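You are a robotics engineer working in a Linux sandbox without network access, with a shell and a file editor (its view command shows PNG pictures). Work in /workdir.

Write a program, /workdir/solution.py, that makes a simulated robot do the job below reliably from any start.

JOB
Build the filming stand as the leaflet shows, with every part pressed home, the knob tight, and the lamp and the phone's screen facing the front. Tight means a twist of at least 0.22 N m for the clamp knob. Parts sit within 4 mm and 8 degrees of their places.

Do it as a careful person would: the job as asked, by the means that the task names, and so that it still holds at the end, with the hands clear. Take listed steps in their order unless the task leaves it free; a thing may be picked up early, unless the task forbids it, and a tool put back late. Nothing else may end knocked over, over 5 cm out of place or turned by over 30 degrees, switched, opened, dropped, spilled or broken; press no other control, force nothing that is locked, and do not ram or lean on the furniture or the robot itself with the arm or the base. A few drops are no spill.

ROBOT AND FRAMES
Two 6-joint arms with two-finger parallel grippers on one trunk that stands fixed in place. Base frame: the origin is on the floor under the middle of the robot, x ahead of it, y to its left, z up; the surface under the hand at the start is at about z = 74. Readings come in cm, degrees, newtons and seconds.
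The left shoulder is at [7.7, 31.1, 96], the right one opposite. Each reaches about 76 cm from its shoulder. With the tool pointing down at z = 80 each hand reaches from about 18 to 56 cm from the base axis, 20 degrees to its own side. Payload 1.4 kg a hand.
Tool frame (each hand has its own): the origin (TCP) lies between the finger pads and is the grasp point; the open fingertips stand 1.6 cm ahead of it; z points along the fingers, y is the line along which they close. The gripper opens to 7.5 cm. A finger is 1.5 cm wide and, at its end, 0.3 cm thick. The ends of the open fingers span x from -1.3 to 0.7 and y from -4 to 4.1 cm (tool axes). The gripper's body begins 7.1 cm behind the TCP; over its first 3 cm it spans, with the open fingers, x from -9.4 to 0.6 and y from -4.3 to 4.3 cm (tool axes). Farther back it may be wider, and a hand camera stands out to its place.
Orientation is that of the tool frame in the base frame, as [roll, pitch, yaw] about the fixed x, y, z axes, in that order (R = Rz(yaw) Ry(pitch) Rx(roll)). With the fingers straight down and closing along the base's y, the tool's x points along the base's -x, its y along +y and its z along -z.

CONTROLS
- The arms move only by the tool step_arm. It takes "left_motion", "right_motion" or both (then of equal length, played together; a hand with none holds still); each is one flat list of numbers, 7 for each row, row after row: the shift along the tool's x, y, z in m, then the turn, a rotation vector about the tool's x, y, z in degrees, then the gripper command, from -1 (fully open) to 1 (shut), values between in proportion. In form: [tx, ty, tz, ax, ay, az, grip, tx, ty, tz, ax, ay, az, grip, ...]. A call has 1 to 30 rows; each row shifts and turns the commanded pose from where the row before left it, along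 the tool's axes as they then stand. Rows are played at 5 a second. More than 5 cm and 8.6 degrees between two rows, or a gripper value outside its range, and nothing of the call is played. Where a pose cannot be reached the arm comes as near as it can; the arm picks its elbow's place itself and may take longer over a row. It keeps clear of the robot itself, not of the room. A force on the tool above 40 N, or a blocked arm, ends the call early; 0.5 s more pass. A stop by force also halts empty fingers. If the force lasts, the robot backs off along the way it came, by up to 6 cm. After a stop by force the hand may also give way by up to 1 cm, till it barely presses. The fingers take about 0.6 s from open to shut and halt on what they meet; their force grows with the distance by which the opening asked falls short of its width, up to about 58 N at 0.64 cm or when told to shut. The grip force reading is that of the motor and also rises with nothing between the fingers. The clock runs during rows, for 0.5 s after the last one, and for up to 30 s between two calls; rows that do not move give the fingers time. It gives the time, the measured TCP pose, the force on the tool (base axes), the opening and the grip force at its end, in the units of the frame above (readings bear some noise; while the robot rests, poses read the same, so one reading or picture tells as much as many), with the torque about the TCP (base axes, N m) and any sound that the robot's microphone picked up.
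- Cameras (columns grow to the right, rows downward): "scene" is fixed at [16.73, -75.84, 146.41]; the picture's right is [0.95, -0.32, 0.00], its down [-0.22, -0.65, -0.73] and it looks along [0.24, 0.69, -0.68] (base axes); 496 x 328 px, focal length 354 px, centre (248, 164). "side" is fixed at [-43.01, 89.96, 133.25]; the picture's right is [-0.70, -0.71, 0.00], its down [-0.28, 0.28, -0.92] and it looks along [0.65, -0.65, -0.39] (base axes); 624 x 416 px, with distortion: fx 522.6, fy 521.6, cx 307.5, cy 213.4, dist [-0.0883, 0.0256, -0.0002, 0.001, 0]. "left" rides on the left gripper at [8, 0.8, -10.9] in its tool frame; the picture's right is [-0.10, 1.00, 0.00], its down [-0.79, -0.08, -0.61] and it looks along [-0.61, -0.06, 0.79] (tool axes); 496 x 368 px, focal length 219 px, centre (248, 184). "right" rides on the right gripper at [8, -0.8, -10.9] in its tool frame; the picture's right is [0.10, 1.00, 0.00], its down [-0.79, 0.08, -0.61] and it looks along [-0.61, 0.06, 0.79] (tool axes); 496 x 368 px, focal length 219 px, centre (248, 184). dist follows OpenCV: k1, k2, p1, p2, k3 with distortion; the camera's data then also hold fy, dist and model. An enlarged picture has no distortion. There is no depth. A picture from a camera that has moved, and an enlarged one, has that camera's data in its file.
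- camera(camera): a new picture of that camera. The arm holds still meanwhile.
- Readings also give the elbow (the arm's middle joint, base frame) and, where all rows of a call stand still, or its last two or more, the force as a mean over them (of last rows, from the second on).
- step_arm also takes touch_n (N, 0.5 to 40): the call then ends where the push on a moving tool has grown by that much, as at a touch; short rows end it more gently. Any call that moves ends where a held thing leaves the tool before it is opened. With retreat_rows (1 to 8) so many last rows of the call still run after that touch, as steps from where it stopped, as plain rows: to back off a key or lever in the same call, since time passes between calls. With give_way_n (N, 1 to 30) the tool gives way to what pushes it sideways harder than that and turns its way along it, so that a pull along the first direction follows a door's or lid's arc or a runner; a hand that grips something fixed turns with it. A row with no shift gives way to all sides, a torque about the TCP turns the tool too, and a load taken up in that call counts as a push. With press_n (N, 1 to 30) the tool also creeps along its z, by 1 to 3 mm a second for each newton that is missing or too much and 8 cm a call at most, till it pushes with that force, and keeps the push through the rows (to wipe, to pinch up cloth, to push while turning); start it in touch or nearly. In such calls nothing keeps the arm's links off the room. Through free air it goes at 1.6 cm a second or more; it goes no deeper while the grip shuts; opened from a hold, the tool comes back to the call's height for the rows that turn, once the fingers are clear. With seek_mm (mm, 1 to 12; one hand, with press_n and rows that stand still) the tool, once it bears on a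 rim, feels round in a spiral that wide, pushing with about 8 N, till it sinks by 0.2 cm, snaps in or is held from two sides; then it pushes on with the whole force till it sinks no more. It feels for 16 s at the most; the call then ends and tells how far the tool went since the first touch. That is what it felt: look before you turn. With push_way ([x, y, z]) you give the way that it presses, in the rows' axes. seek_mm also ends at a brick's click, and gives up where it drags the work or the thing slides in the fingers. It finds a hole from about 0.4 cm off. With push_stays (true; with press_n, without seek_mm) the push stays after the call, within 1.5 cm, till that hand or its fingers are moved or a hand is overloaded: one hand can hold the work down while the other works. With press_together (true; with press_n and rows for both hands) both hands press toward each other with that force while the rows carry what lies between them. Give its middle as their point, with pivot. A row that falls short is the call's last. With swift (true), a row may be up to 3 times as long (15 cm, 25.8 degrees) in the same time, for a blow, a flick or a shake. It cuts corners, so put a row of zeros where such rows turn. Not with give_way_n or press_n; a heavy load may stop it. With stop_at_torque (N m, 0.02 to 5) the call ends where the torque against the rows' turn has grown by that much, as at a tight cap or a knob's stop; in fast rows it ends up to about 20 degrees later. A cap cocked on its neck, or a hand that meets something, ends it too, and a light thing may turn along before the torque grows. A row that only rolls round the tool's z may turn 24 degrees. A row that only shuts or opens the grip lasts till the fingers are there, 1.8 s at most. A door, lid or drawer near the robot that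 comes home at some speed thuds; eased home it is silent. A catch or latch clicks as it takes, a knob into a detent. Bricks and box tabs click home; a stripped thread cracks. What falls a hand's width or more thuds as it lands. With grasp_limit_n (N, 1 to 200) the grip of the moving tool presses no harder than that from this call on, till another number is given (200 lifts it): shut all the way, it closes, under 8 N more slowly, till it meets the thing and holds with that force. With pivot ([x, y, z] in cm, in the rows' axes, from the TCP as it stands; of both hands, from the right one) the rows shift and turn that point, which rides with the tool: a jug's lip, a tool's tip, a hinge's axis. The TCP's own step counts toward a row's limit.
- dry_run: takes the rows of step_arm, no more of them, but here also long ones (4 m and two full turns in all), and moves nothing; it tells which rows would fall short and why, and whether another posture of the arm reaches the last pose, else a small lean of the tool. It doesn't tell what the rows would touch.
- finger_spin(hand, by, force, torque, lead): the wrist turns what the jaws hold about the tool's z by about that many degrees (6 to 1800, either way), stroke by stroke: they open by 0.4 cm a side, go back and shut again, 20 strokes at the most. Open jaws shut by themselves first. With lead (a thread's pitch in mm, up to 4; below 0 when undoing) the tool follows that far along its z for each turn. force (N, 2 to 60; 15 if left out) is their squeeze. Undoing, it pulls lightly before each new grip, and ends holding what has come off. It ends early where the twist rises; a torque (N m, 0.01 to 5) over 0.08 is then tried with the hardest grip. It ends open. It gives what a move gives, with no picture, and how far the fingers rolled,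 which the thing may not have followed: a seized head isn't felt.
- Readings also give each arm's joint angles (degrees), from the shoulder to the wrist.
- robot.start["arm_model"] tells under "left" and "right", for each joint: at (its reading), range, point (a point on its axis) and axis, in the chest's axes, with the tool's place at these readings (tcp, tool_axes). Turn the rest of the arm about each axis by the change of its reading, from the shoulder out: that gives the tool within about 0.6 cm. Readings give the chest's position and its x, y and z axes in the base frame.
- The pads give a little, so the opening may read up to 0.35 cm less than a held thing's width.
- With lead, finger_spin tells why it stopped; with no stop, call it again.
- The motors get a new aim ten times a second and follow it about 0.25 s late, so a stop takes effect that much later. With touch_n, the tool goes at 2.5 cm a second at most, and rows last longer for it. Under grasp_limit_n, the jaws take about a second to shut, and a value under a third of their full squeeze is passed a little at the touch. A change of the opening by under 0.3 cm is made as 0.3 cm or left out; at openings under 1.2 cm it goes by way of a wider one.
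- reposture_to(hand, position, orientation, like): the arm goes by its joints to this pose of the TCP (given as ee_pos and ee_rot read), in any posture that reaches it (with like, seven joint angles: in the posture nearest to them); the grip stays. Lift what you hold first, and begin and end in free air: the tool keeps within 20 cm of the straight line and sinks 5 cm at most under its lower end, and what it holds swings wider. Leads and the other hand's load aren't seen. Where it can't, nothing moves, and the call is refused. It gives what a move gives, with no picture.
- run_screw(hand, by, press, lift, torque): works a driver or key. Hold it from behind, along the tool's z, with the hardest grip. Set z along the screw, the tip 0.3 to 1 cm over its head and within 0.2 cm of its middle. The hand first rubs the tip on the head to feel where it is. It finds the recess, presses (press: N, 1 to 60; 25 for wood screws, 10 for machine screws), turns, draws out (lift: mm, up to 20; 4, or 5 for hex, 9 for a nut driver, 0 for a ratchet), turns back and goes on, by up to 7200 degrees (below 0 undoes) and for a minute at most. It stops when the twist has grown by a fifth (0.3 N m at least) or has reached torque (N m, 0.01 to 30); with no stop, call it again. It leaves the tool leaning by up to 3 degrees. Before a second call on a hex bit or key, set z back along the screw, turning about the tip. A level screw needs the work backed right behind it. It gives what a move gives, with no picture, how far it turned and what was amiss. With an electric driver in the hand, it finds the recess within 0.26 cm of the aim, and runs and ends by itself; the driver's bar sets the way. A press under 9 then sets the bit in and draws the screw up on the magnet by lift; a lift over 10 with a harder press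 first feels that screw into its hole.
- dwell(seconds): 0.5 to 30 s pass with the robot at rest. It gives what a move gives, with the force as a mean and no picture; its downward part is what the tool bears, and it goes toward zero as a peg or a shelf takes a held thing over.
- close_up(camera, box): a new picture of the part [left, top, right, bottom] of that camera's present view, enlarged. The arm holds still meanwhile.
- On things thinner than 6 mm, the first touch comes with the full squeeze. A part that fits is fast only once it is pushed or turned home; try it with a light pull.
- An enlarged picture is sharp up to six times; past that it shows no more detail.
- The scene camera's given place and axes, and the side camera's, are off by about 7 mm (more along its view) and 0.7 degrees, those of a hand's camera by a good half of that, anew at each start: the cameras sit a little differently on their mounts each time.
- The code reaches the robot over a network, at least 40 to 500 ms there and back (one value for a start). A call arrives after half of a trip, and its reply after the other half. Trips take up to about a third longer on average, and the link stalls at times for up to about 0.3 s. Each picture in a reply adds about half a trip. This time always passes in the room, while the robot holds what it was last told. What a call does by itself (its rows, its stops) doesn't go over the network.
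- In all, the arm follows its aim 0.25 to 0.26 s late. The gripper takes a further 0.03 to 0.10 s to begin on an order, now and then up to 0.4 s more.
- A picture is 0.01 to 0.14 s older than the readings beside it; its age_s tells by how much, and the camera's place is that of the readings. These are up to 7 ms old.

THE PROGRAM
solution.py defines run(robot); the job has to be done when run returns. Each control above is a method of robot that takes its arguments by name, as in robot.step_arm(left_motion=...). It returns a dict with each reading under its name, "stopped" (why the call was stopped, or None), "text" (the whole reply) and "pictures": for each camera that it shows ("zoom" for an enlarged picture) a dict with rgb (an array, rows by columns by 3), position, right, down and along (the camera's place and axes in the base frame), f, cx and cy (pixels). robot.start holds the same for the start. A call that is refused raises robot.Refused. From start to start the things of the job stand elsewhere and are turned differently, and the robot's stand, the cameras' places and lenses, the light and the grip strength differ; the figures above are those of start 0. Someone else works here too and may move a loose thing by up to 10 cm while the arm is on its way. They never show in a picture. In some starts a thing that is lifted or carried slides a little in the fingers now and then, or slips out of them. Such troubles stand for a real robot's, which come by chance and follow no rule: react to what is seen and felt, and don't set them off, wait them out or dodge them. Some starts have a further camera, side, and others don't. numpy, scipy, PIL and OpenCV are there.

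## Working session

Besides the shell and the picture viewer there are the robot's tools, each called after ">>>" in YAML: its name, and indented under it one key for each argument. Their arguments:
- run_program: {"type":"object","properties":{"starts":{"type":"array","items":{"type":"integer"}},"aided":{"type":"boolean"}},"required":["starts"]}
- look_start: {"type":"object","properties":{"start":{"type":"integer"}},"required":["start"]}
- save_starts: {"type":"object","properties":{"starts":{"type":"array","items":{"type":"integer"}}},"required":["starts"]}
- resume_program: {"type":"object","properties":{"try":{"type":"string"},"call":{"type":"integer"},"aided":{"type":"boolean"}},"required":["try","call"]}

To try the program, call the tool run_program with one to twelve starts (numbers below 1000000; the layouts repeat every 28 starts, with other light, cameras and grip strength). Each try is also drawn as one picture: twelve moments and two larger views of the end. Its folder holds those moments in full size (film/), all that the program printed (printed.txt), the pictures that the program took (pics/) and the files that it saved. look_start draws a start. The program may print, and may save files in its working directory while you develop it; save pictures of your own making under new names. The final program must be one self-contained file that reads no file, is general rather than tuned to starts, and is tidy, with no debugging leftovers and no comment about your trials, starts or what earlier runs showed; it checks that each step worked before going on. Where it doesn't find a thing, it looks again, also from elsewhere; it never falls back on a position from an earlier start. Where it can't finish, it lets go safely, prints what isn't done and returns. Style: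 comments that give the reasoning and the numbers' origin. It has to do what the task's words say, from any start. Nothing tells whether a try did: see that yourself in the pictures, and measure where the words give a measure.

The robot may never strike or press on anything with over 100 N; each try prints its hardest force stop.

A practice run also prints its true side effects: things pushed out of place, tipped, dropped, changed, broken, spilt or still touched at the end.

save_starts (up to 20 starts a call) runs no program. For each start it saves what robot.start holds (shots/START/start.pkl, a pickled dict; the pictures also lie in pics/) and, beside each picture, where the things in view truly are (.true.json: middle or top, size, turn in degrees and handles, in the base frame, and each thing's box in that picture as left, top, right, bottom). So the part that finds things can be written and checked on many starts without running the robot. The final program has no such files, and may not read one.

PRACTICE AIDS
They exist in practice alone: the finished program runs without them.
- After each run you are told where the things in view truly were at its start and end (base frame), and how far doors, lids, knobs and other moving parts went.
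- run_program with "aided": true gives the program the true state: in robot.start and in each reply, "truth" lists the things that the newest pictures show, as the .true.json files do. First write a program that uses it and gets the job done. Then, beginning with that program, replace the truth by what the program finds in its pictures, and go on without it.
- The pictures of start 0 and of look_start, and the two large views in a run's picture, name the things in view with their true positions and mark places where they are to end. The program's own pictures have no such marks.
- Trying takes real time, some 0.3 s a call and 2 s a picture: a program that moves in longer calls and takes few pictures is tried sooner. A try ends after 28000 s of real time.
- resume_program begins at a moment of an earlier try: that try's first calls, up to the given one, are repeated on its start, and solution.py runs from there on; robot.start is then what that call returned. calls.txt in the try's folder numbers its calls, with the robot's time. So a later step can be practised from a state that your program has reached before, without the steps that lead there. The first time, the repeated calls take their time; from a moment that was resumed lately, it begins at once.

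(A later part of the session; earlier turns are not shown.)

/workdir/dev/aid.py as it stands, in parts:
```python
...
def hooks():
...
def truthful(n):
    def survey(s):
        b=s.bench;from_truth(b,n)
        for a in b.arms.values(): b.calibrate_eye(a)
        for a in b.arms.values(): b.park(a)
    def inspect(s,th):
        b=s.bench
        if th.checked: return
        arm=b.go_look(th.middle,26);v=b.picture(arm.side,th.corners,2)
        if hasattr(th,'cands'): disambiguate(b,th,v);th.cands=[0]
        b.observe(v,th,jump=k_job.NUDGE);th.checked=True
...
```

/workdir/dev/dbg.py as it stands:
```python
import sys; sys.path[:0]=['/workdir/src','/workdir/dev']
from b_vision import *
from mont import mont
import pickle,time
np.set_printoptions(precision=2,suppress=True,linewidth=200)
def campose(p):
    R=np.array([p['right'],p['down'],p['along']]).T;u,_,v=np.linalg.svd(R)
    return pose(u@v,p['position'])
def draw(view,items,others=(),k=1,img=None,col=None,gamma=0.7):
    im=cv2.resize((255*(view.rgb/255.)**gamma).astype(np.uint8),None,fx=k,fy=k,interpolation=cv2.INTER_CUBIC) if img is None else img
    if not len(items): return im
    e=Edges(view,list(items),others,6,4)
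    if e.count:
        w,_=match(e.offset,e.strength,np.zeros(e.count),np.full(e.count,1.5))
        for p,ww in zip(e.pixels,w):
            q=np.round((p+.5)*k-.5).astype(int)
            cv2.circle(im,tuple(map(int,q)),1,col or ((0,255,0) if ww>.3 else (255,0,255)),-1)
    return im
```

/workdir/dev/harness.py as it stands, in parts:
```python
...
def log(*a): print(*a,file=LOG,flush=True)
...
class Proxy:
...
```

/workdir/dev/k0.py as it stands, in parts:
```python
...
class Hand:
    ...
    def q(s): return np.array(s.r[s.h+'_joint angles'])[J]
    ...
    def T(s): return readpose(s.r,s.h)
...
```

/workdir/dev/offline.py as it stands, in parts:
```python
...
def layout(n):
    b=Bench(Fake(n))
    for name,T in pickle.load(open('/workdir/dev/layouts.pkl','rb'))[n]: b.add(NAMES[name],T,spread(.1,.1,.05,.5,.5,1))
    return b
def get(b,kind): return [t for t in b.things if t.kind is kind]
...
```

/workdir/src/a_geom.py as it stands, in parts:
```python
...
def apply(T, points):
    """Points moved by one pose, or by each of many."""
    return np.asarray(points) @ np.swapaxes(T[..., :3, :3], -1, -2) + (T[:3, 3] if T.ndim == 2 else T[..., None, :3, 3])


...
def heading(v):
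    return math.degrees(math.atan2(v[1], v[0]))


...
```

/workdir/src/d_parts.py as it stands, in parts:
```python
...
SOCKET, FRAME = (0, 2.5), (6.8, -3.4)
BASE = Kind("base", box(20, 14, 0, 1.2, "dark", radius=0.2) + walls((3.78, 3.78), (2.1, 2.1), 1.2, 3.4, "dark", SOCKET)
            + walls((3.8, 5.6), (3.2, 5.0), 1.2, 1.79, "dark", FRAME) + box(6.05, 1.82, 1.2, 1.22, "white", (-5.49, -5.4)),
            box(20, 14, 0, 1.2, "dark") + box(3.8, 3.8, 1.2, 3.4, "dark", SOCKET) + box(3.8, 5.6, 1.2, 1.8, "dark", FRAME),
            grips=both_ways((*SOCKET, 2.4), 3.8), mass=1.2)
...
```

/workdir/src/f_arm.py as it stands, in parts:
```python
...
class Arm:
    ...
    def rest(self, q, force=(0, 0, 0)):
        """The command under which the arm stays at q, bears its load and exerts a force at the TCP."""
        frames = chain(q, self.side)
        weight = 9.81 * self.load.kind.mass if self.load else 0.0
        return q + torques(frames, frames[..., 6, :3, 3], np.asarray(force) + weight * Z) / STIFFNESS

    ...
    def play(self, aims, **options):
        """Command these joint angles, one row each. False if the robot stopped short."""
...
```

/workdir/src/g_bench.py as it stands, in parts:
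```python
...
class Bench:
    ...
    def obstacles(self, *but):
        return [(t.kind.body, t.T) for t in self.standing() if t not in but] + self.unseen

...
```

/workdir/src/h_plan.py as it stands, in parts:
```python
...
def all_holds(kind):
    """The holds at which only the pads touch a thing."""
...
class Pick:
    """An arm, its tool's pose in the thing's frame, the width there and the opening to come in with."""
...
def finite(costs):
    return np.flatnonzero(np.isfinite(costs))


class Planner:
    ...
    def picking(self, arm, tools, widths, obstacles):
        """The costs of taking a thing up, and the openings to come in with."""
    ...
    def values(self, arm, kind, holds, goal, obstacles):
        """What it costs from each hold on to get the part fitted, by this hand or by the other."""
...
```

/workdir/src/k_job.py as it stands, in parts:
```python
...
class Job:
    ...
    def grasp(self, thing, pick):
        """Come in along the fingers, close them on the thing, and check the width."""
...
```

```bash
cd /workdir && cat src/i_search.py dev/s2.py dev/offline.py
```

```text
from h_plan import *

# --------------------------------------------------------------------------------------
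# Finding things wherever and however they lie. Poses are guessed by laying a model edge on
# an edge in a picture, judged by edges and colours in all views, and the best are fitted.
# --------------------------------------------------------------------------------------
# Hue and its half-width, least and most saturation, least and most brightness, with the bench top as
# grey of brightness 1. The ranges hold nine tenths of what each colour shows in light, shade and glare.
COLOURS = {"black": (0, 180, 0, 0.4, 0, 0.6), "dark": (0, 180, 0, 0.15, 0.15, 0.75), "mat": (0, 180, 0, 0.12, 0.7, 1.2),
           "metal": (0, 180, 0, 0.3, 0.5, 9), "light": (0, 180, 0, 0.25, 0.5, 9), "white": (0, 180, 0, 0.14, 1.15, 9),
           "red": (2, 7, 0.3, 1, 0.25, 9), "orange": (24, 4, 0.62, 1, 0.3, 9), "yellow": (40, 4, 0.5, 1, 0.35, 9),
           "blue": (221, 12, 0.3, 1, 0.25, 9), "purple": (290, 45, 0.18, 1, 0.2, 9), "wood": (30, 5, 0.3, 0.58, 0.35, 9),
           "hole": (0, 180, 0.2, 1, 0, 0.9), "led": (38, 14, 0.08, 0.55, 0.9, 9), "phone": (0, 180, 0, 1, 0, 1.1),
           "bench": (0, 180, 0, 0.3, 0.65, 1.6)}
SUPPORTS = (WORK_BOARD, PHONE_BLOCK, PHONE_IN_BLOCK, PARTS_BLOCK, BASE)  # flat things that others may lie on
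# The holes in which parts stand: 2.2 cm deep for the column, 1.4 for a peg, 1.7 for the phone.
PEG_HOLES = [(PHONE_BLOCK, shift(1.8, 0, 0.8) @ turn(Z, 90)), (PARTS_BLOCK, shift(3, 0, 0.8)), (PARTS_BLOCK, shift(-3, -6, 0.8))]
HOLES = {COLUMN: [(PARTS_BLOCK, shift(-3, 7))], PHONE: [(PHONE_BLOCK, shift(-2, 0, 0.45) @ turn(Z, 90))],
         CRADLE: PEG_HOLES, LAMP: PEG_HOLES, MICROPHONE: PEG_HOLES}
DIRECTIONS = np.array([(math.sqrt(1 - z * z) * math.cos(2.4 * k), math.sqrt(1 - z * z) * math.sin(2.4 * k), z)
                       for k, z in enumerate(np.linspace(-0.992, 0.992, 128))])


def likeness(hsv, ranges):
    """1 within a colour's ranges, falling to 0 outside."""
    hue, half, least_s, most_s, least_v, most_v = np.moveaxis(np.asarray(ranges, np.float32), -1, 0)
    off = np.abs((hsv[..., 0] * np.float32(1.5) - hue + 180) % 360 - 180)
    s, v = hsv[..., 1] / np.float32(250), hsv[..., 2] / np.float32(80)
    excess = np.max([(off - half) / 5, (least_s - s) / 0.1, (s - most_s) / 0.1, (least_v - v) / 0.2, (v - most_v) / 0.2], 0)
    return np.clip(1 - excess, 0, 1)


class Looks:
    """For each direction from which a kind is seen: some points on its edges, on its faces and just outside it."""

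    def __init__(self, kind):
        shape, rows = kind.shape, []
        points, normals, colours = surface(shape.solids, shape.reach / 7)
        inner = np.minimum(cKDTree(shape.point).query(points)[0] / 0.25, 1) ** 2
        ranges = np.array([COLOURS[colour] for colour in colours])
        for direction in DIRECTIONS:
            eye = shape.middle + 9000 * direction
            edge, along, out, _ = shape.outline(eye, 1 + len(shape.point) // 400)
            halo = edge + 0.9 * out
            halo = halo[~shape.hides(halo - 50 * direction, eye) & out.any(1)]
            i = np.linspace(0, len(edge) - 1, 56).astype(int)
            area = (0.01 + inner) * np.maximum(normals @ direction, 0) * ~shape.hides(points + 0.02 * normals, eye)
            j = np.searchsorted(np.cumsum(area), (np.arange(24) + 0.5) / 24 * area.sum())
            rows.append((edge[i], along[i], np.r_[points[j], halo[np.linspace(0, len(halo) - 1, 16).astype(int)]],
                         np.r_[ranges[j], [COLOURS["bench"]] * 16]))
        self.edges, self.along, self.faces, self.ranges = (np.array(column, np.float32) for column in zip(*rows))
        self.keys = [c for c in sorted(set(colours)) if np.mean(colours == c) > 0.15 and c != "phone"]


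looks = functools.lru_cache(None)(Looks)


class Clues:
    """A view's edges and colours, and the part of it that the robot and the known things account for."""

    def __init__(self, view, bench):
        self.view = view
        image = view.smooth(0.8)
        gx, gy = (cv2.Sobel(image, cv2.CV_32F, *order, scale=0.25) for order in ((1, 0), (0, 1)))
        size = np.hypot(gx, gy)
        gx, gy = (np.take_along_axis(g, size.argmax(2)[..., None], 2)[..., 0] for g in (gx, gy))
        floor = 2.5 * np.percentile(size.max(2), 35) + 0.04 * image.mean(2)
        edges = cv2.Canny(np.int16(100 * gx / floor), np.int16(100 * gy / floor), 60, 110, L2gradient=True) > 0
        # The direction of an edge is averaged over some pixels, as twice its angle.
        doubled = cv2.GaussianBlur(np.dstack([gx * gx - gy * gy, 2 * gx * gy]), (0, 0), 1.5)
        angle = (np.arctan2(doubled[..., 1], doubled[..., 0]) / 2 + math.pi / 2) % math.pi
        self.pixels, self.angles = np.argwhere(edges)[:, ::-1], angle[edges]
        # nearness[k]: pixels to the next edge that runs within 17 degrees of k eighths of a half turn.
        self.nearness = np.array([np.minimum(cv2.distanceTransform(
            np.uint8(~(edges & (np.abs((angle * 8 / math.pi - k + 4) % 8 - 4) < 0.75))), cv2.DIST_L2, 3), 255)
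            for k in range(8)], np.uint8)
        self.explain(bench.standing())
        grid = np.mgrid[:view.size[0]:6, :view.size[1]:6].reshape(2, -1).T
        grid = grid[bench.on_table(view.ground(grid, BOARD)) & self.bare[grid[:, 1], grid[:, 0]]]
        grey = np.median(image[grid[:, 1], grid[:, 0]] if len(grid) > 20 else image.reshape(-1, 3), axis=0)
        self.hsv = np.uint8(np.minimum(cv2.cvtColor(image / grey, cv2.COLOR_RGB2HSV) * (1 / 1.5, 250, 80), 255))

    def explain(self, things):
        view = self.view
        view.camera = view.eye.T
        known, filled = np.zeros((2, *view.size[::-1]), np.uint8)

        def fill(mask, shape, T):
            for solid in shape.solids:
                corners = apply(T, solid.corners)
                if (apply(inv(view.camera), corners)[:, 2] > 0).any():
                    cv2.fillConvexPoly(mask, cv2.convexHull(np.int32(view.project(corners).round())), 1)

        for shape, T in view.covers:
            fill(known, shape, view.camera @ T)
        for centre, radius in view.balls:
            depth = apply(inv(view.camera), centre)[2]
            if depth > radius:
                cv2.circle(known, np.int32(view.project(centre)).tolist(), int(view.f * radius / depth), 1, -1)
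        for thing in things:
            if thing.kind is not WORK_BOARD:
                fill(filled if thing.kind in SUPPORTS else known, thing.kind.body, thing.T)
            if thing.kind in SUPPORTS:
                points, along, _, _ = thing.kind.shape.outline(apply(inv(thing.T), view.camera[:3, 3]), 2)
                ends = apply(thing.T, points[:, None] + along[:, None] * thing.kind.shape.step * np.array([[-1], [1]]))
                cv2.polylines(known, np.int32(view.project(ends).round()), False, 1)
        self.open = cv2.dilate(known, np.ones((5, 5), np.uint8)) == 0
        self.open[[0, -1]] = self.open[:, [0, -1]] = False
        self.bare = self.open & (filled == 0)

    def at(self, pixels):
        pixels = np.clip(np.rint(pixels), 0, self.view.size - 1).astype(int)
        return pixels[..., 1], pixels[..., 0]

    def judge(self, kind, poses, tolerance):
        """For each pose: the matched and the open share of its edges, of its faces and of its surroundings."""
        view, look = self.view, looks(kind)
        T = (inv(view.camera) @ poses).astype(np.float32)
        middle = apply(T, kind.shape.middle[None])[:, 0]
        seen = np.argmin(np.einsum("nij,ni->nj", T[:, :3, :3], middle) @ DIRECTIONS.T, 1)
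        points, along, faces = apply(T, look.edges[seen]), look.along[seen] @ np.swapaxes(T[:, :3, :3], 1, 2), apply(T, look.faces[seen])
        depth = np.maximum(points[..., 2:], 1)
        flat = points[..., :2] / depth
        run = along[..., :2] - flat * along[..., 2:]
        at = self.at(flat * view.f + view.centre)
        off = self.nearness[(np.rint(np.arctan2(run[..., 1], run[..., 0]) * (8 / math.pi)).astype(int) % 8, *at)]
        edges, edges_open = np.exp(-0.5 * (off / (1 + tolerance * view.f / depth[..., 0])) ** 2), self.open[at]
        at = self.at(faces[..., :2] / np.maximum(faces[..., 2:], 1) * view.f + view.centre)
        colours = likeness(self.hsv[at], look.ranges[seen])
        terms = (edges, edges_open), (colours[:, :24], self.open[at][:, :24]), (colours[:, 24:], self.bare[at][:, 24:])
        return np.array([[(value * counts).mean(1), counts.mean(1)] for value, counts in terms])

    def guess(self, kind, bench, level):
        """Poses in which one of the kind's level edges lies on an open edge beside one of its colours."""
        view, look = self.view, looks(kind)
        seeds = np.flatnonzero(self.open[self.at(self.pixels)] & bench.on_table(view.ground(self.pixels, BOARD + 1)))
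        across = np.c_[-np.sin(self.angles[seeds]), np.cos(self.angles[seeds])]
        beside = self.hsv[self.at(self.pixels[seeds] + np.multiply.outer((-3, 3), across))]
        seeds = seeds[np.max([likeness(beside, COLOURS[key]) for key in look.keys], (0, 1), initial=0) > 0.7]
        if len(seeds) < 15:
            return np.zeros((0, 4, 4))
        seeds = RANDOM.choice(seeds, min(6 * len(seeds), 12000 if kind.shape.reach > 20 else 2500))
        pixels, angles = self.pixels[seeds], self.angles[seeds]
        # The first rest is the most common one.
        poses = np.array(kind.rests)[RANDOM.integers(len(kind.rests), size=len(seeds)) * (RANDOM.random(len(seeds)) < 0.7)]
        side = RANDOM.choice(np.flatnonzero(DIRECTIONS[:, 2] > 0.5), len(seeds))
        seen = np.argmax(np.einsum("nij,ni->nj", poses[:, :3, :3], DIRECTIONS[side]) @ DIRECTIONS.T, 1)
        along = look.along[seen] @ np.swapaxes(poses[:, :3, :3], 1, 2)
        rows, which = np.arange(len(seeds)), (RANDOM.random(along.shape[:2]) * (np.abs(along[..., 2]) < 0.3)).argmax(1)
        point, along = apply(poses, look.edges[seen, which][:, None])[:, 0], along[rows, which]
        height = level(view.ground(pixels, BOARD + point[:, 2])) + point[:, 2]
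        spot = view.ground(pixels, height)
        run = view.ground(pixels + np.c_[np.cos(angles), np.sin(angles)], height) - spot
        yaw = np.arctan2(run[:, 1], run[:, 0]) - np.arctan2(along[:, 1], along[:, 0]) + math.pi * RANDOM.integers(2, size=len(seeds))
        motion = np.tile(np.eye(4), (len(seeds), 1, 1))
        motion[:, :3, :3] = rotations(np.outer(yaw, Z))
        motion[:, :3, 3] = spot - apply(motion, point[:, None])[:, 0]
        return motion @ poses


class Search:
    """A search for things in some views."""

    def __init__(self, bench, views):
        self.bench, self.clues = bench, [Clues(view, bench) for view in views]
        self._map_heights()

    def _map_heights(self):
        """Heights of what a thing may lie on, on a grid of 0.25 cm; each is shrunk by one cell."""
        self.heights = np.full((480, 720), TABLE, np.float32)
        solids = [apply(t.T, solid.corners) for t in self.bench.standing() if t.kind is not LEAFLET for solid in t.kind.body.solids]
        for corners in sorted(solids, key=lambda corners: corners[:, 2].max()):
            # Nothing lies on what is as narrow and tall as the stand or the phone.
            if corners[:, 2].max() < BOARD + 4:
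                cv2.fillConvexPoly(self.heights, cv2.convexHull(np.int32(4 * corners[:, [1, 0]] + (360.5, 0.5))), corners[:, 2].max())
        self.heights = cv2.erode(self.heights, np.ones((3, 3), np.uint8))

    def level(self, points):
        cells = np.clip(np.rint(4 * points[..., :2] + (0, 360)), 0, (479, 719)).astype(int)
        return self.heights[cells[..., 0], cells[..., 1]]

    def dropped(self, kind, poses):
        probes = apply(poses, kind.probes[:120])
        poses = poses.copy()
        poses[:, 2, 3] += (self.level(probes) - probes[..., 2]).max(1)
        return poses

    def judge(self, kind, poses, tolerance, clues=None):
        # What no view shows counts as a poor match.
        sums = np.tile(np.array([[[0.06], [0.3]], [[0.06], [0.3]], [[0.06], [0.1]]]), len(poses))
        middles = apply(poses, kind.shape.middle[None])[:, 0]
        for clue in clues or self.clues:
            view = clue.view
            margin = kind.shape.reach * view.f / np.linalg.norm(middles - view.camera[:3, 3], axis=1)
            near = np.flatnonzero(view.holds(view.project(middles), -0.7 * margin[:, None]))
            if len(near):
                sums[..., near] += clue.judge(kind, poses[near], tolerance)
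        edges, colours, halo = sums[:, 0] / sums[:, 1]
        # A pose other than the usual one needs a little more evidence.
        usual = np.abs(poses[:, 2, 2] - kind.rests[0][2, 2]) < 0.5
        look = (0.2 + 0.8 * colours) * (0.3 + 0.7 * halo) * np.where(usual | (poses[:, 2, 2] > 0.9), 1, 0.9)
        return edges * look, look

    def unlike(self, kind, poses, scores, count):
        """The best few poses that differ from each other."""
        order, chosen = np.argsort(-scores), []
        marks = kind.shape.middle + 0.6 * np.diag(kind.shape.high - kind.shape.middle)
        places = apply(poses[order], marks)
        while len(order) and len(chosen) < count:
            chosen.append(order[0])
            twins = apply(poses[order[0]] @ kind.symmetries, marks)
            far = np.linalg.norm(places[:, None] - twins, axis=-1).max(2).min(1) > 0.4 + 0.15 * kind.shape.reach
            order, places = order[far], places[far]
        return poses[chosen]

    def refine(self, kind, poses):
        """Let each pose creep toward a better match, leaning if it must."""
        reach, middle = kind.shape.reach, kind.shape.middle
        lean = 0 if kind in SUPPORTS or kind is LEAFLET else 1
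        for scale in (1.0, 0.8, 0.6, 0.4, 0.25):
            step = scale * (0.25 + 0.04 * reach)
            trials = np.repeat(poses, 40, 0)
            noise = RANDOM.normal(size=(len(trials), 5)) * (RANDOM.random((len(trials), 5)) < 0.6)
            noise[::40] = 0
            centres = apply(trials, middle[None])[:, 0] + step * noise[:, :3] * (1, 1, 0)
            trials[:, :3, :3] = rotations(noise[:, [3, 4, 2]] * (0.15 * scale * lean, 0.15 * scale * lean, step / reach)) @ trials[:, :3, :3]
            trials[:, :3, 3] = centres - trials[:, :3, :3] @ middle
            trials = self.dropped(kind, trials)
            scores = self.judge(kind, trials, 0.6 * step)[0].reshape(-1, 40)
            poses = trials.reshape(-1, 40, 4, 4)[np.arange(len(poses)), scores.argmax(1)]
        return poses, scores.max(1)

    def showing(self, kind, T, share=0.25):
        """The views that hold a good part of a thing at a pose, the sharpest first."""
        probes = apply(T, kind.probes)
        views = [(clue.view, clue.view.holds(clue.view.project(probes)).mean()) for clue in self.clues]
        views.sort(key=lambda pair: -pair[1] ** 2 * pair[0].f / norm(pair[0].camera[:3, 3] - T[:3, 3]))
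        return [view for view, part in views if part > share]

    def best(self, kind):
        """The likeliest pose of one more thing of this kind, as a fit with its score."""
        self._map_heights()
        tolerance, guesses = 0.15 + 0.03 * kind.shape.reach, []
        for clue in self.clues:
            clue.explain(self.bench.standing())
            poses = clue.guess(kind, self.bench, self.level)
            if len(poses):
                guesses += list(poses[np.argsort(-self.judge(kind, poses, tolerance, [clue])[0])[:150]])
        poses = [block.T @ hole @ turn(Z, angle) for holder, hole in HOLES.get(kind, []) for block in self.bench.all(holder)
                 for angle in range(0, 360 // kind.turns, 180 if kind is PHONE else 90)]
        if poses:
            poses = list(self.unlike(kind, np.array(poses), self.judge(kind, np.array(poses), tolerance)[0], 2))
        if guesses:
            guesses = self.dropped(kind, np.array(guesses))
            leaders = self.unlike(kind, *self.refine(kind, self.unlike(kind, guesses, self.judge(kind, guesses, tolerance)[0], 12)), 2)
            # A thing turned end for end or on its back has much the same outline, so these are tried too.
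            flips = [about(kind.shape.middle, turn(axis, 180)) for axis in (X, Y, Z)]
            flips = [T for T in leaders[0] @ np.array(flips) if max(rest[2, :3] @ T[2, :3] for rest in kind.rests) > 0.8]
            poses += list(self.unlike(kind, *self.refine(kind, np.array([*leaders, *flips])), 4))
        results = []
        for T in poses:
            level = kind in SUPPORTS or kind is LEAFLET
            cov = spread(0.5, 0.5, 0.5, 0.7, 0.7, 2) if level else spread(0.25, 0.25, 0.2, 4, 4, 4)
            result = fit(self.showing(kind, T, 0.1)[:5], [(kind.shape, np.eye(4))], T, cov, self.bench.hiders())
            result.score = result.support * self.judge(kind, result.T[None], 0.1)[1][0] * result.count / (result.count + 10)
            results.append(result)
        return sorted(results, key=lambda result: -result.score)

    def admit(self, views):
        """Take in the views whose cameras can be placed by the known things; returns the others."""
        def landmarks(view):
            view.camera = view.eye.T
            return [t for t in self.bench.standing() if t.kind is WORK_BOARD
                    or view.holds(view.project(apply(t.T, t.kind.probes)), -30).mean() > 0.15]

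        left = []
        for view in sorted(views, key=lambda view: -sum(t.kind.shape.reach for t in landmarks(view))):
            clue, things = Clues(view, self.bench), landmarks(view)
            if self.place_camera(clue, things):
                self.clues.append(clue)
                for thing in things:
                    self.bench.observe(view, thing, 0.42)
            else:
                left.append(view)
        return left

    def place_camera(self, clue, things):
        """A camera may be some cm and degrees off: seek the motion of all known things that fits its picture."""
        bench, view = self.bench, clue.view
        clue.explain([])
        centre = shift(*view.ground(view.size / 2, BOARD))
        H = min(things, key=lambda t: norm(t.middle - centre[:3, 3])).jacobian(centre[:3, 3]) - view.eye.jacobian(centre[:3, 3])
        floor = spread(0.2, 0.2, 0.3, 0.6, 0.6, 0.4)
        prior = bench.belief.covariance(H) + floor
        doubt, root = math.sqrt(prior[0, 0] + prior[1, 1]), np.linalg.cholesky(prior)
        leaders = np.zeros((1, 6))
        for scale, count, keep in ((1.3, 2000, 12), (0.4, 800, 6), (0.15, 400, 3), (0.07, 200, 1)):
            trials = leaders[np.arange(count) % len(leaders)] + scale * RANDOM.standard_normal((count, 6)) * (np.arange(count) >= keep)[:, None]
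            motions = np.tile(centre, (count, 1, 1))
            motions[:, :3, :3] = rotations(trials @ root[3:].T)
            motions[:, :3, 3] += trials @ root[:3].T
            score = -0.02 * (trials ** 2).sum(1)
            for thing in things:
                terms = clue.judge(thing.kind, motions @ inv(centre) @ thing.T, 0.1 + 0.25 * scale * doubt)
                score += 2 * (terms[0, 0] - 0.3 * terms[0, 1]) + terms[1, 0] - 0.6 * terms[1, 1]
            leaders, start = trials[np.argsort(-score)[:keep]], motions[score.argmax()]
        result = fit([view], [(t.kind.shape, inv(centre) @ t.T) for t in things], centre, prior, start=start, rounds=4, wide=False)
        if result.support > 0.42:
            bench.believe(H, centre, prior, result, floor)
        return result.support > 0.42 or doubt < 0.6

    def collect(self, kinds, least):
        """Seek each of these kinds in turn; returns those that were not found."""
        missing = []
        for kind in kinds:
            results = self.best(PHONE_IN_BLOCK if kind is PHONE_BLOCK else kind)
            if results and results[0].score > least:
                self.adopt(kind, results[0])
            else:
                missing.append(kind)
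        return missing

    def adopt(self, kind, result, thing=None):
        """Believe a fit: tie the thing to the camera that shows it best, then let the other views check it."""
        bench, T, views = self.bench, result.T, self.showing(kind, result.T)
        cov = spread(2, 2, 0.3, 5, 5, 5)
        if kind in SUPPORTS:
            T = self.dropped(kind, (shift(*T[:3, 3]) @ turn(Z, heading(T[:, 0])))[None])[0]
            cov = spread(2, 2, 0.03, 0.1, 0.1, 3)
        thing = thing or Thing(kind, bench.room, T, cov)
        thing.reset(bench.room, T, cov)
        bench.things.append(thing)
        for view in views[:1]:
            H = thing.jacobian(T[:3, 3]) - view.eye.jacobian(T[:3, 3])
            bench.belief.update(H, inv(result.cov), inv(result.cov) @ between(T, result.T), spread(0.06, 0.06, 0.1, 0.5, 0.5, 0.4))
        for view in views[1:5]:
            bench.observe(view, thing)
        return thing


def find_board(clue):
    """The board's edges are faint, but all round them its grey is bluer and darker than the table's beige."""
    view, along = clue.view, (np.arange(14) + 0.5) / 7 - 1
    rims = [[(42 * a, s * (17.5 + out), 0) for a in along] for out in (-1.2, 1.2) for s in (1, -1)]
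    ends = [[(s * (42 + out), 17.5 * a, 0) for a in along] for out in (-1.2, 1.2) for s in (1, -1)]
    pairs = np.concatenate([np.reshape(rims, (2, -1, 3)), np.reshape(ends, (2, -1, 3))], 1)
    # A plan of the table in cells of 0.5 cm, from x = -20 and y = -90.
    pixels = view.project(np.dstack([*np.mgrid[-20:110:0.5, -90:90:0.5], np.full((260, 360), BOARD - 0.3)]))
    plan = np.log(view.sample(pixels, 1.0) + 5)
    blue, light = plan[..., 2] - plan[..., 0], np.where(clue.open[clue.at(pixels)], plan[..., 1], np.nan)
    x, y = (np.ravel(cells)[:, None] for cells in np.mgrid[90:180, 110:250])
    best = 0.0, None
    for yaw in np.arange(-110, -69.9, 1.25):
        inside, outside = ((x + dx, y + dy) for dx, dy, _ in np.rint(2 * apply(turn(Z, yaw), pairs)).astype(int).transpose(0, 2, 1))
        bluer, darker = blue[inside] - blue[outside], light[outside] - light[inside]
        score = ((bluer > 0.05) & (bluer < 0.3) & (darker > 0.03) & (darker < 0.45)).mean(1)
        near = score > score.max() - 0.03
        if score.max() > best[0]:
            best = score.max(), shift(np.median(x[near]) / 2 - 20, np.median(y[near]) / 2 - 90, TABLE) @ turn(Z, yaw)
    return best
from load import *
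def err(b,kind,T,n):
    ts=[t for t in fulltruth(n%28) if NAMES[t['name']] is kind]
    if not ts: return apply(inv(b.board.T),T[:3,3])
    bt=[t for t in fulltruth(n%28) if t['name']=='parts block'][0];ref=b.all(PARTS_BLOCK)
    c=apply(T,kind.shape.middle)-((ref[0].middle-bt['centre'])*[1,1,0] if ref else 0);t=min(ts,key=lambda t:norm(c-t['centre']))
    tilt=math.degrees(math.acos(np.clip(T[2,2],-1,1)))
    return f"{norm(c-t['centre']):.1f}cm tilt {tilt:.0f}/{t['tilt']} BAD" if norm(c-t['centre'])>(1 if ref else 5) or abs(tilt-t['tilt'])>6 else ''
def run(n,show=False):
    b,V=surveyed(n);b.unseen=[];t0=time.time()
    S=Search(b,V[:1]);s,T=find_board(S.clues[0])
    S.adopt(WORK_BOARD,fit(V[:1],[(WORK_BOARD.shape,np.eye(4))],T,spread(.8,.8,.2,.3,.3,1)))
    S=Search(b,V[1:7]);o=[];best=S.best
    def logged(kind):
        R=best(kind);k=PHONE_BLOCK if kind is PHONE_IN_BLOCK else kind
        o.append(f"{kind.name[:7]} {'/'.join('%.2f'%r.score for r in R[:2])} {err(b,k,R[0].T,n) if R else ''};");return R
    S.best=logged
    missing=S.collect((PARTS_BLOCK,PHONE_BLOCK,BASE,LONG_ARM,MEDIUM_ARM,SHORT_ARM),.45);o.append(f'\n   missing {[k.name for k in missing]}')
    left=S.admit(V[7:]);o.append(f'left {len(left)}')
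    missing=S.collect(missing,.4);left=S.admit(left);o.append(f'left {len(left)}')
    missing=S.collect(missing+[LEAFLET,PHONE,REMOTE,WINDSCREEN,LAMP,KNOB,SLEEVE,SLEEVE,SLEEVE,CRADLE,COLUMN,MICROPHONE],.3);o.append(f'MISSING {[k.name for k in missing]}' if missing else '')
    print(n,f'{time.time()-t0:.0f}s',*o,flush=True)
    return b,V
if __name__=='__main__':
    for n in sys.argv[1:]: b,V=run(int(n))
    for v in V: v.camera=v.eye.T
    mont([draw(v,[(t.kind.shape,t.T) for t in b.things if t.kind is not WORK_BOARD]) for v in V[1:]],'v/a.png',4,size=(496,350))
from dbg import *
from i_search import *
from gt import fulltruth
NAMES={'stand base':BASE,'spacer sleeve':SLEEVE,'short stand arm':SHORT_ARM,'long stand arm':LONG_ARM,'medium stand arm':MEDIUM_ARM,'shutter remote':REMOTE,'square column':COLUMN,'clamp knob':KNOB,'microphone':MICROPHONE,'foam windscreen':WINDSCREEN,'video lamp':LAMP,'phone cradle':CRADLE,'phone':PHONE,'phone block':PHONE_BLOCK,'parts block':PARTS_BLOCK,'work board':WORK_BOARD}
def candidates(t):
    k=NAMES[t['name']];c=pose(p=t['centre']);m=pose(p=-k.shape.middle)
    extra={'medium stand arm':-90,'short stand arm':180}.get(t['name'],0)
    if t['tilt']<1: return [c@turn(Z,t['yaw']+extra)@m]
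    if t['tilt']<20: return [c@turn(Z,t['yaw'])@turn(a,t['tilt'])@turn(Z,extra)@m for a in (X,-X,Y,-Y)]
    return [c@turn(Z,t['yaw']+j*90)@turn(Y,t['tilt'])@turn(Z,r)@m for j in range(4) for r in ((90,270) if k in(LAMP,CRADLE) else (0,))]
class Fake:
    class Refused(Exception): pass
    def __init__(s,n): s.start=pickle.load(open(f'/workdir/shots/{n}/start.pkl','rb'))
def scene(n):
    b=Bench(Fake(n))
    for t in fulltruth(n):
        k=NAMES[t['name']];th=b.add(k,candidates(t)[0],spread(.1,.1,.05,.5,.5,1));th.t=t
    return b
def layout(n):
    b=Bench(Fake(n))
    for name,T in pickle.load(open('/workdir/dev/layouts.pkl','rb'))[n]: b.add(NAMES[name],T,spread(.1,.1,.05,.5,.5,1))
    return b
def get(b,kind): return [t for t in b.things if t.kind is kind]
COL={'black':(20,20,20),'dark':(70,70,70),'white':(255,255,255),'red':(220,30,30),'blue':(30,80,220),'yellow':(240,200,0),'metal':(170,200,210),'light':(235,235,200),'purple':(130,40,190),'orange':(255,120,0),'wood':(190,140,80),'mat':(150,150,150),'led':(255,255,150),'hole':(0,0,0)}
def topview(b,k=3.0,extra=()):
    im=np.full((int(72*k),int(130*k),3),205,np.uint8)
    px=lambda p:np.c_[(65-p[:,1])*k,(80-p[:,0])*k].round().astype(np.int32)
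    S=[(apply(t.T,s.corners),COL[s.colour]) for t in b.things for s in t.kind.shape.solids]+[(s.corners,(90,90,110)) for s in TRUNK.solids]
    for c,col in sorted(S,key=lambda e:e[0][:,2].max()): cv2.fillConvexPoly(im,cv2.convexHull(px(c)),col)
    for shape,T in extra:
        for s in shape.solids: cv2.polylines(im,[cv2.convexHull(px(apply(T,s.corners)))],True,(0,160,0))
    for y in(30,-30): cv2.circle(im,tuple(map(int,px(np.array([[6,y]]))[0])),int(42*k),(180,180,220))
    return im
```

View /workdir/runs/025_start12/film.png

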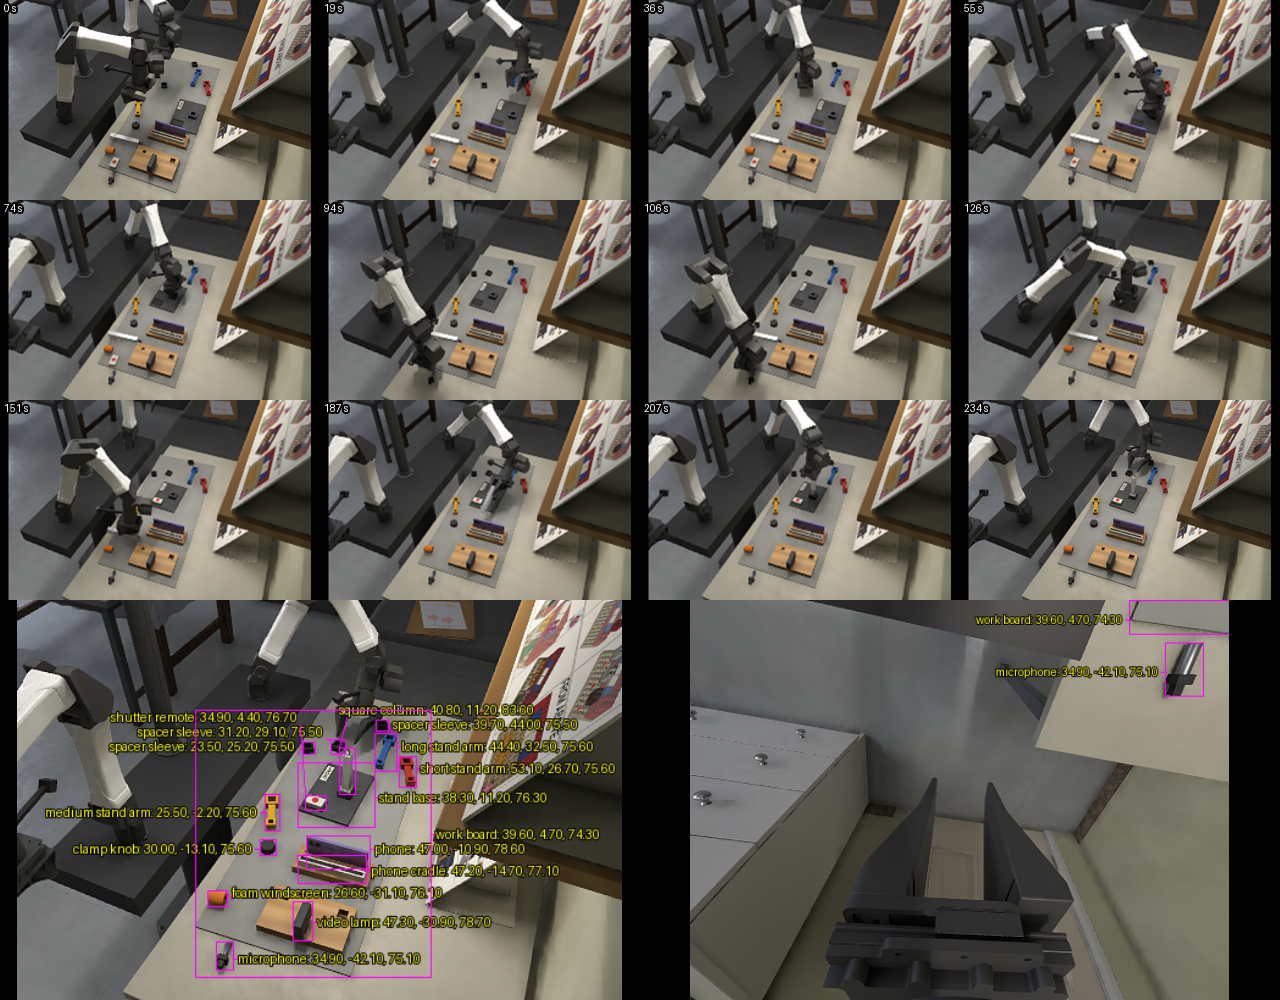

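```bash
cd /workdir && cat dev/gt.py dev/dbg.py dev/load.py; cat > dev/e1.py <<'E'
from aid import *
from k_job import *
def tr(j,cam='scene'):
    j.robot.close_up(camera=cam,box=[0,0,496,328])
    return {t['name'][:9]:(t['centre'],t['yaw'],t['tilt']) for t in j.robot.truth if t['name'] in('stand base','work board')}
def main(robot):
    try:
        n=int(os.getcwd().split('start')[-1]);hooks();truthful(n)
        j=Job(Proxy(robot));j.scout.survey();b=j.bench;base=b.all(BASE)[0];j.scout.inspect(base)
        holds=all_holds(BASE);opts=[]
        for arm in b.arms.values():
            c,o=j.planner.picking(arm,base.T@holds.poses,holds.widths,b.obstacles(base))
            c+=3*(np.abs(holds.poses[:,n%2,1])<.9)
            opts+=[Pick(c[i],arm,holds.poses[i],holds.widths[i],o[i]) for i in finite(c)]
        p=min(opts,key=lambda p:p.cost);arm=p.arm;j.grasp(base,p);q=arm.q.copy();z0=arm.T[2,3];log('closing',p.grasp[:3,1],'tcp',arm.T[:3,3],tr(j))
        for F in (0,6,12,16,20,24,28,32,36,20,0):
            ok=arm.play([arm.rest(q,F*Z)]*4);log(F,ok,'dz %.2f'%(arm.T[2,3]-z0),arm.reply[arm.side+'_ft_force'],arm.width,tr(j))
    except Exception: log(traceback.format_exc())
E
cat > solution.py <<'E'
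import sys; sys.path[:0]=['/workdir/src','/workdir/dev']
import e1
def run(robot): e1.main(robot)
E
./py - <<'E'
from offline import *
for n in range(28):
    b=layout(n);t=get(b,BASE)[0];print(n,apply(t.T,(*SOCKET,0))[:2].round(),round(heading(t.T[:,0])),end=' | ')
E
```

```text
from dimfit import *
from parts0 import P,fingers
from tl import truth
from k0 import readpose
S={n:Shape(f(p),0.12 if n not in('work board',) else .5) for n,(f,p) in P.items()}
def tpose(t,flip=0):
    T=pose(p=t['centre'])@turn(Z,t['yaw'])
    if flip<2: T=T@turn(X,t['tilt']*(1-2*flip))
    else: T=T@turn(Z,0)@turn(Y,t['tilt']*(5-2*flip))
    if t['name']=='medium stand arm': T=T@turn(Z,-90)
    if t['name']=='short stand arm': T=T@turn(Z,180)
    return T@pose(p=-S[t['name']].middle)
def fulltruth(s):
    T=truth(s);names=[t['name'] for t in T];ph=[t for t in T if t['name']=='phone'][0]
    F=pose(p=ph['centre'][:2]+[0])@turn(Z,ph['yaw']+180)
    for n,off,z in(('phone block',(0,-2),75.7),('parts block',(-1,-17),75.7),('work board',(-6,16),74.3)):
        if n not in names: T.append(dict(name=n,centre=list(apply(F,[*off,z])),yaw=ph['yaw']+90,tilt=0))
    return T
cov_m=spread(.4,.3,.5,.3,.3,.3)
def mount(view,h,w):
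    C=camintool(h);v=View(view,C)
    f=fit([v],[(Shape(fingers(w)),np.eye(4))],np.eye(4),cov_m)
    return inv(f.T)@C
def covers(M,w):
    return [(Shape(fingers(w+0)+box(10.4,max(8.8,w+5),-9.5,-5.6,'black',(-4.3,0))+box(6,6,-20,-9,'black',(-4.4,0)),1),inv(M))]
def localise(pic,cam,cv,items,cov):
    """true camera pose"""
    v=View(pic,cam,cv);piv=pose(p=apply(cam,[0,-4,20]))
    f=fit([v],[(s,inv(piv)@T) for s,T in items],piv,cov,rounds=4)
    D=f.T@inv(piv)
    return inv(D)@cam,f
import sys; sys.path[:0]=['/workdir/src','/workdir/dev']
from b_vision import *
from mont import mont
import pickle,time
np.set_printoptions(precision=2,suppress=True,linewidth=200)
def campose(p):
    R=np.array([p['right'],p['down'],p['along']]).T;u,_,v=np.linalg.svd(R)
    return pose(u@v,p['position'])
def draw(view,items,others=(),k=1,img=None,col=None,gamma=0.7):
    im=cv2.resize((255*(view.rgb/255.)**gamma).astype(np.uint8),None,fx=k,fy=k,interpolation=cv2.INTER_CUBIC) if img is None else img
    if not len(items): return im
    e=Edges(view,list(items),others,6,4)
    if e.count:
        w,_=match(e.offset,e.strength,np.zeros(e.count),np.full(e.count,1.5))
        for p,ww in zip(e.pixels,w):
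            q=np.round((p+.5)*k-.5).astype(int)
            cv2.circle(im,tuple(map(int,q)),1,col or ((0,255,0) if ww>.3 else (255,0,255)),-1)
    return im
from offline import *
import d_parts,glob
KINDS={k.name:k for k in vars(d_parts).values() if isinstance(k,Kind)}
class Dummy:
    class Refused(Exception): pass
def load(path):
    class Un(pickle.Unpickler):
        def persistent_load(s,p): return KINDS[p[1]] if p[0]=='kind' else Dummy()
    return Un(open(path,'rb')).load()[0]
def surveyed(n): return load(sorted(glob.glob(f'/workdir/runs/*_start{n}/cp*.pkl'))[0])
0 [44.  4.] -88 | 1 [53.  6.] 3 | 2 [55.  5.] 165 | 3 [49. 10.] 90 | 4 [46. 13.] 5 | 5 [57.  1.] 95 | 6 [58.  6.] -13 | 7 [38.  3.] -88 | 8 [47.  6.] -91 | 9 [46.  3.] 21 | 10 [48.  1.] -90 | 11 [38. -9.] -90 | 12 [55.  2.] -87 | 13 [43. -2.] -89 | 14 [48. -3.] -90 | 15 [47.  7.] 1 | 16 [51.  5.] 93 | 17 [51. 10.] 126 | 18 [49.  2.] -92 | 19 [ 29. -11.] -177 | 20 [ 50. -13.] -87 | 21 [50.  4.] 74 | 22 [ 47. -18.] -168 | 23 [49. 14.] 16 | 24 [49. -3.] -90 | 25 [ 45. -10.] 178 | 26 [53. -4.] -178 | 27 [46. -8.] -174 | 
```

>>> run_program:
  starts: [0,7]
  aided: true

```text
start 0: the program ran to its end; ended at 56 s after 41 calls; force stops 0; side effects: rig base is still touched; picture: runs/026_start0/film.png
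truly, at the start (base frame, cm): stand base middle [41.2, 4.0, 76.3], turned -88.0 degrees; spacer sleeve middle [30.7, 17.4, 75.5], turned 132.0 degrees; short stand arm middle [42.8, 33.6, 75.6], turned 75.0 degrees; spacer sleeve middle [57.9, 17.8, 75.5], turned -154.0 degrees; long stand arm middle [45.7, 17.7, 75.6], turned -178.0 degrees; spacer sleeve middle [31.3, 44.3, 75.5], turned -21.0 degrees; medium stand arm middle [55.6, 11.2, 75.6], turned -93.0 degrees; phone middle [47.9, -11.8, 78.6], turned -178.0 degrees; shutter remote middle [30.1, -5.9, 75.4], turned 109.0 degrees; square column middle [58.4, -4.4, 75.9], turned -95.0 degrees; clamp knob middle [30.8, -14.8, 75.6], turned 2.0 degrees; microphone middle [52.9, 4.8, 75.7], turned -126.0 degrees; foam windscreen middle [35.0, -34.1, 76.1], turned -1.0 degrees; video lamp middle [49.8, -44.1, 75.1], turned -35.0 degrees; phone cradle middle [48.1, -15.5, 77.1], turned 2.0 degrees; phone block middle [48.0, -13.8, 75.7], turned -88.0 degrees
truly, at the end (base frame, cm): stand base middle [42.3, 3.6, 76.3], turned -87.0 degrees; spacer sleeve middle [30.7, 17.4, 75.5], turned 132.0 degrees; short stand arm middle [42.8, 33.6, 75.6], turned 75.0 degrees; spacer sleeve middle [57.9, 17.8, 75.5], turned -154.0 degrees; long stand arm middle [45.7, 17.7, 75.6], turned -178.0 degrees; spacer sleeve middle [31.3, 44.3, 75.5], turned -21.0 degrees; medium stand arm middle [55.6, 11.2, 75.6], turned -93.0 degrees; phone middle [47.9, -11.8, 78.6], turned -178.0 degrees; shutter remote middle [30.1, -5.9, 75.4], turned 109.0 degrees; square column middle [58.4, -4.4, 75.9], turned -95.0 degrees; clamp knob middle [30.8, -14.8, 75.6], turned 2.0 degrees; microphone middle [52.9, 4.8, 75.7], turned -126.0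 degrees; foam windscreen middle [35.0, -34.2, 76.1], turned -75.0 degrees; video lamp middle [49.8, -44.1, 75.1], turned -35.0 degrees; phone cradle middle [48.1, -15.6, 77.1], turned 2.0 degrees; work board middle [41.2, 4.0, 74.3], turned -88.0 degrees

start 7: the program ran to its end; ended at 45 s after 36 calls; force stops 0; side effects: rig base is still touched; picture: runs/026_start7/film.png
truly, at the start (base frame, cm): stand base middle [35.5, 3.3, 76.3], turned -88.0 degrees; spacer sleeve middle [31.8, 41.6, 75.5], turned 15.0 degrees; short stand arm middle [54.9, 30.7, 75.4], turned 179.0 degrees; spacer sleeve middle [22.4, 3.0, 75.5], turned 106.0 degrees; long stand arm middle [42.9, 26.0, 75.6], turned -119.0 degrees; spacer sleeve middle [20.2, 40.6, 75.5], turned 51.0 degrees; medium stand arm middle [23.7, 12.1, 75.6], turned 14.0 degrees; phone middle [42.0, -12.5, 78.6], turned -178.0 degrees; shutter remote middle [20.1, -30.5, 75.4], turned -45.0 degrees; square column middle [50.2, -3.6, 75.9], turned -73.0 degrees; clamp knob middle [28.9, -13.2, 75.6], turned -134.0 degrees; microphone middle [50.1, -36.4, 75.7], turned 175.0 degrees; foam windscreen middle [32.8, -47.6, 75.5], turned 96.0 degrees; video lamp middle [43.9, -40.4, 75.4], turned 179.0 degrees; phone cradle middle [19.7, -8.8, 75.5], turned 79.0 degrees; phone block middle [42.1, -14.5, 75.7], turned -88.0 degrees
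truly, at the end (base frame, cm): stand base middle [36.8, 2.7, 76.5], turned -89.0 degrees; spacer sleeve middle [31.8, 41.6, 75.5], turned 15.0 degrees; short stand arm middle [54.9, 30.7, 75.4], turned 179.0 degrees; spacer sleeve middle [22.4, 3.0, 75.5], turned 106.0 degrees; long stand arm middle [42.9, 26.0, 75.6], turned -119.0 degrees; spacer sleeve middle [20.2, 40.6, 75.5], turned 51.0 degrees; medium stand arm middle [23.7, 12.1, 75.6], turned 14.0 degrees; phone middle [42.1, -12.5, 78.6], turned -178.0 degrees; shutter remote middle [20.1, -30.5, 75.4], turned -45.0 degrees; square column middle [50.2, -3.6, 75.9], turned -73.0 degrees; clamp knob middle [28.9, -13.2, 75.6], turned -134.0 degrees; microphone middle [50.1, -36.4, 75.7], turned 175.0 degrees; foam windscreen middle [32.8, -47.6, 75.5], turned 96.0 degrees; video lamp middle [43.9, -40.4, 75.4], turned 179.0 degrees; phone cradle middle [19.7, -8.8, 75.5], turned 79.0 degrees; work board middle [35.6, 3.3, 74.3], turned -88.0 degrees
```

```bash
cd /workdir && ./l2 0 closing; ./l2 7 closing
```

```text
runs/026_start0
closing [-1. . .] tcp [43.64 4.13 77.79] {'stand bas': ([41.2, 4.0, 76.3], -88.0, 0), 'work boar': ([41.2, 4.0, 74.3], -88.0, 0)}
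0 True dz .00 [.1, 1.0, -.1] 3.8 {'stand bas': ([41.2, 4.0, 76.3], -88.0, 0), 'work boar': ([41.2, 4.0, 74.3], -88.0, 0)}
6 True dz .13 [-.2, .5, -5.9] 3.8 {'stand bas': ([41.2, 4.0, 76.3], -88.0, 0), 'work boar': ([41.2, 4.0, 74.3], -88.0, 0)}
12 True dz .21 [-6.7, 4.9, -11.1] 3.8 {'stand bas': ([41.2, 4.0, 76.3], -88.0, 0), 'work boar': ([41.2, 4.0, 74.3], -88.0, 0)}
16 True dz .28 [-3.1, 1.5, -14.9] 3.8 {'stand bas': ([41.2, 4.0, 76.3], -88.0, 0), 'work boar': ([41.2, 4.0, 74.3], -88.0, 0)}
20 True dz .35 [-6.2, 3.6, -18.1] 3.8 {'stand bas': ([41.3, 4.0, 76.3], -88.0, 0), 'work boar': ([41.2, 4.0, 74.3], -88.0, 0)}
24 True dz .42 [3.1, -.8, -21.2] 3.8 {'stand bas': ([41.3, 4.0, 76.3], -88.0, 0), 'work boar': ([41.2, 4.0, 74.3], -88.0, 0)}
28 True dz .52 [-1.6, 1.2, -23.0] 3.8 {'stand bas': ([41.3, 4.0, 76.3], -88.0, 0), 'work boar': ([41.2, 4.0, 74.3], -88.0, 0)}
32 True dz .98 [1.9, -.5, -24.8] 3.8 {'stand bas': ([41.3, 3.9, 76.6], -88.0, 3), 'work boar': ([41.2, 4.0, 74.3], -88.0, 0)}
36 True dz 2.50 [.5, -1.0, -23.4] 3.8 {'stand bas': ([41.8, 3.6, 77.6], -87.0, 11), 'work boar': ([41.2, 4.0, 74.3], -88.0, 0)}
20 True dz 2.29 [.2, -.3, -12.2] 3.8 {'stand bas': ([41.8, 3.6, 77.6], -87.0, 12), 'work boar': ([41.2, 4.0, 74.3], -88.0, 0)}
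0 True dz .23 [2.8, -2.1, -1.1] 3.8 {'stand bas': ([42.3, 3.6, 76.3], -87.0, 0), 'work boar': ([41.2, 4.0, 74.3], -88.0, 0)}
runs/026_start7
closing [. 1. .] tcp [37.92 3.38 77.59] {'stand bas': ([35.6, 3.3, 76.3], -88.0, 0), 'work boar': ([35.5, 3.3, 74.3], -88.0, 0)}
0 True dz .02 [-2.1, 2.5, -.9] 3.81 {'stand bas': ([35.6, 3.3, 76.3], -88.0, 0), 'work boar': ([35.5, 3.3, 74.3], -88.0, 0)}
6 True dz .13 [-1.6, 2.5, -6.2] 3.81 {'stand bas': ([35.6, 3.3, 76.3], -88.0, 0), 'work boar': ([35.6, 3.3, 74.3], -88.0, 0)}
12 True dz .23 [-4.3, 5.1, -11.1] 3.81 {'stand bas': ([35.6, 3.3, 76.3], -88.0, 0), 'work boar': ([35.6, 3.3, 74.3], -88.0, 0)}
16 True dz .26 [-4.6, 3.5, -14.6] 3.81 {'stand bas': ([35.6, 3.3, 76.3], -88.0, 0), 'work boar': ([35.6, 3.3, 74.3], -88.0, 0)}
20 True dz .36 [-4.5, 4.2, -19.0] 3.81 {'stand bas': ([35.6, 3.3, 76.3], -88.0, 0), 'work boar': ([35.6, 3.3, 74.3], -88.0, 0)}
24 True dz .41 [-3.4, 1.3, -21.9] 3.81 {'stand bas': ([35.6, 3.2, 76.3], -88.0, 0), 'work boar': ([35.6, 3.3, 74.3], -88.0, 0)}
28 True dz .51 [-3.4, 2.3, -23.2] 3.81 {'stand bas': ([35.8, 3.2, 76.4], -88.0, 0), 'work boar': ([35.6, 3.3, 74.3], -88.0, 0)}
32 True dz .81 [-.8, .7, -26.1] 3.81 {'stand bas': ([36.4, 3.1, 76.5], -89.0, 2), 'work boar': ([35.6, 3.3, 74.3], -88.0, 0)}
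36 True dz 1.83 [.7, 1.1, -26.1] 3.81 {'stand bas': ([37.1, 2.9, 77.4], -89.0, 4), 'work boar': ([35.6, 3.3, 74.3], -88.0, 0)}
20 True dz 1.37 [-.7, 1.2, -17.3] 3.81 {'stand bas': ([37.0, 2.8, 77.2], -89.0, 3), 'work boar': ([35.6, 3.3, 74.3], -88.0, 0)}
0 True dz .29 [1.2, -.1, -1.1] 3.77 {'stand bas': ([36.8, 2.7, 76.5], -89.0, 2), 'work boar': ([35.6, 3.3, 74.3], -88.0, 0)}
```

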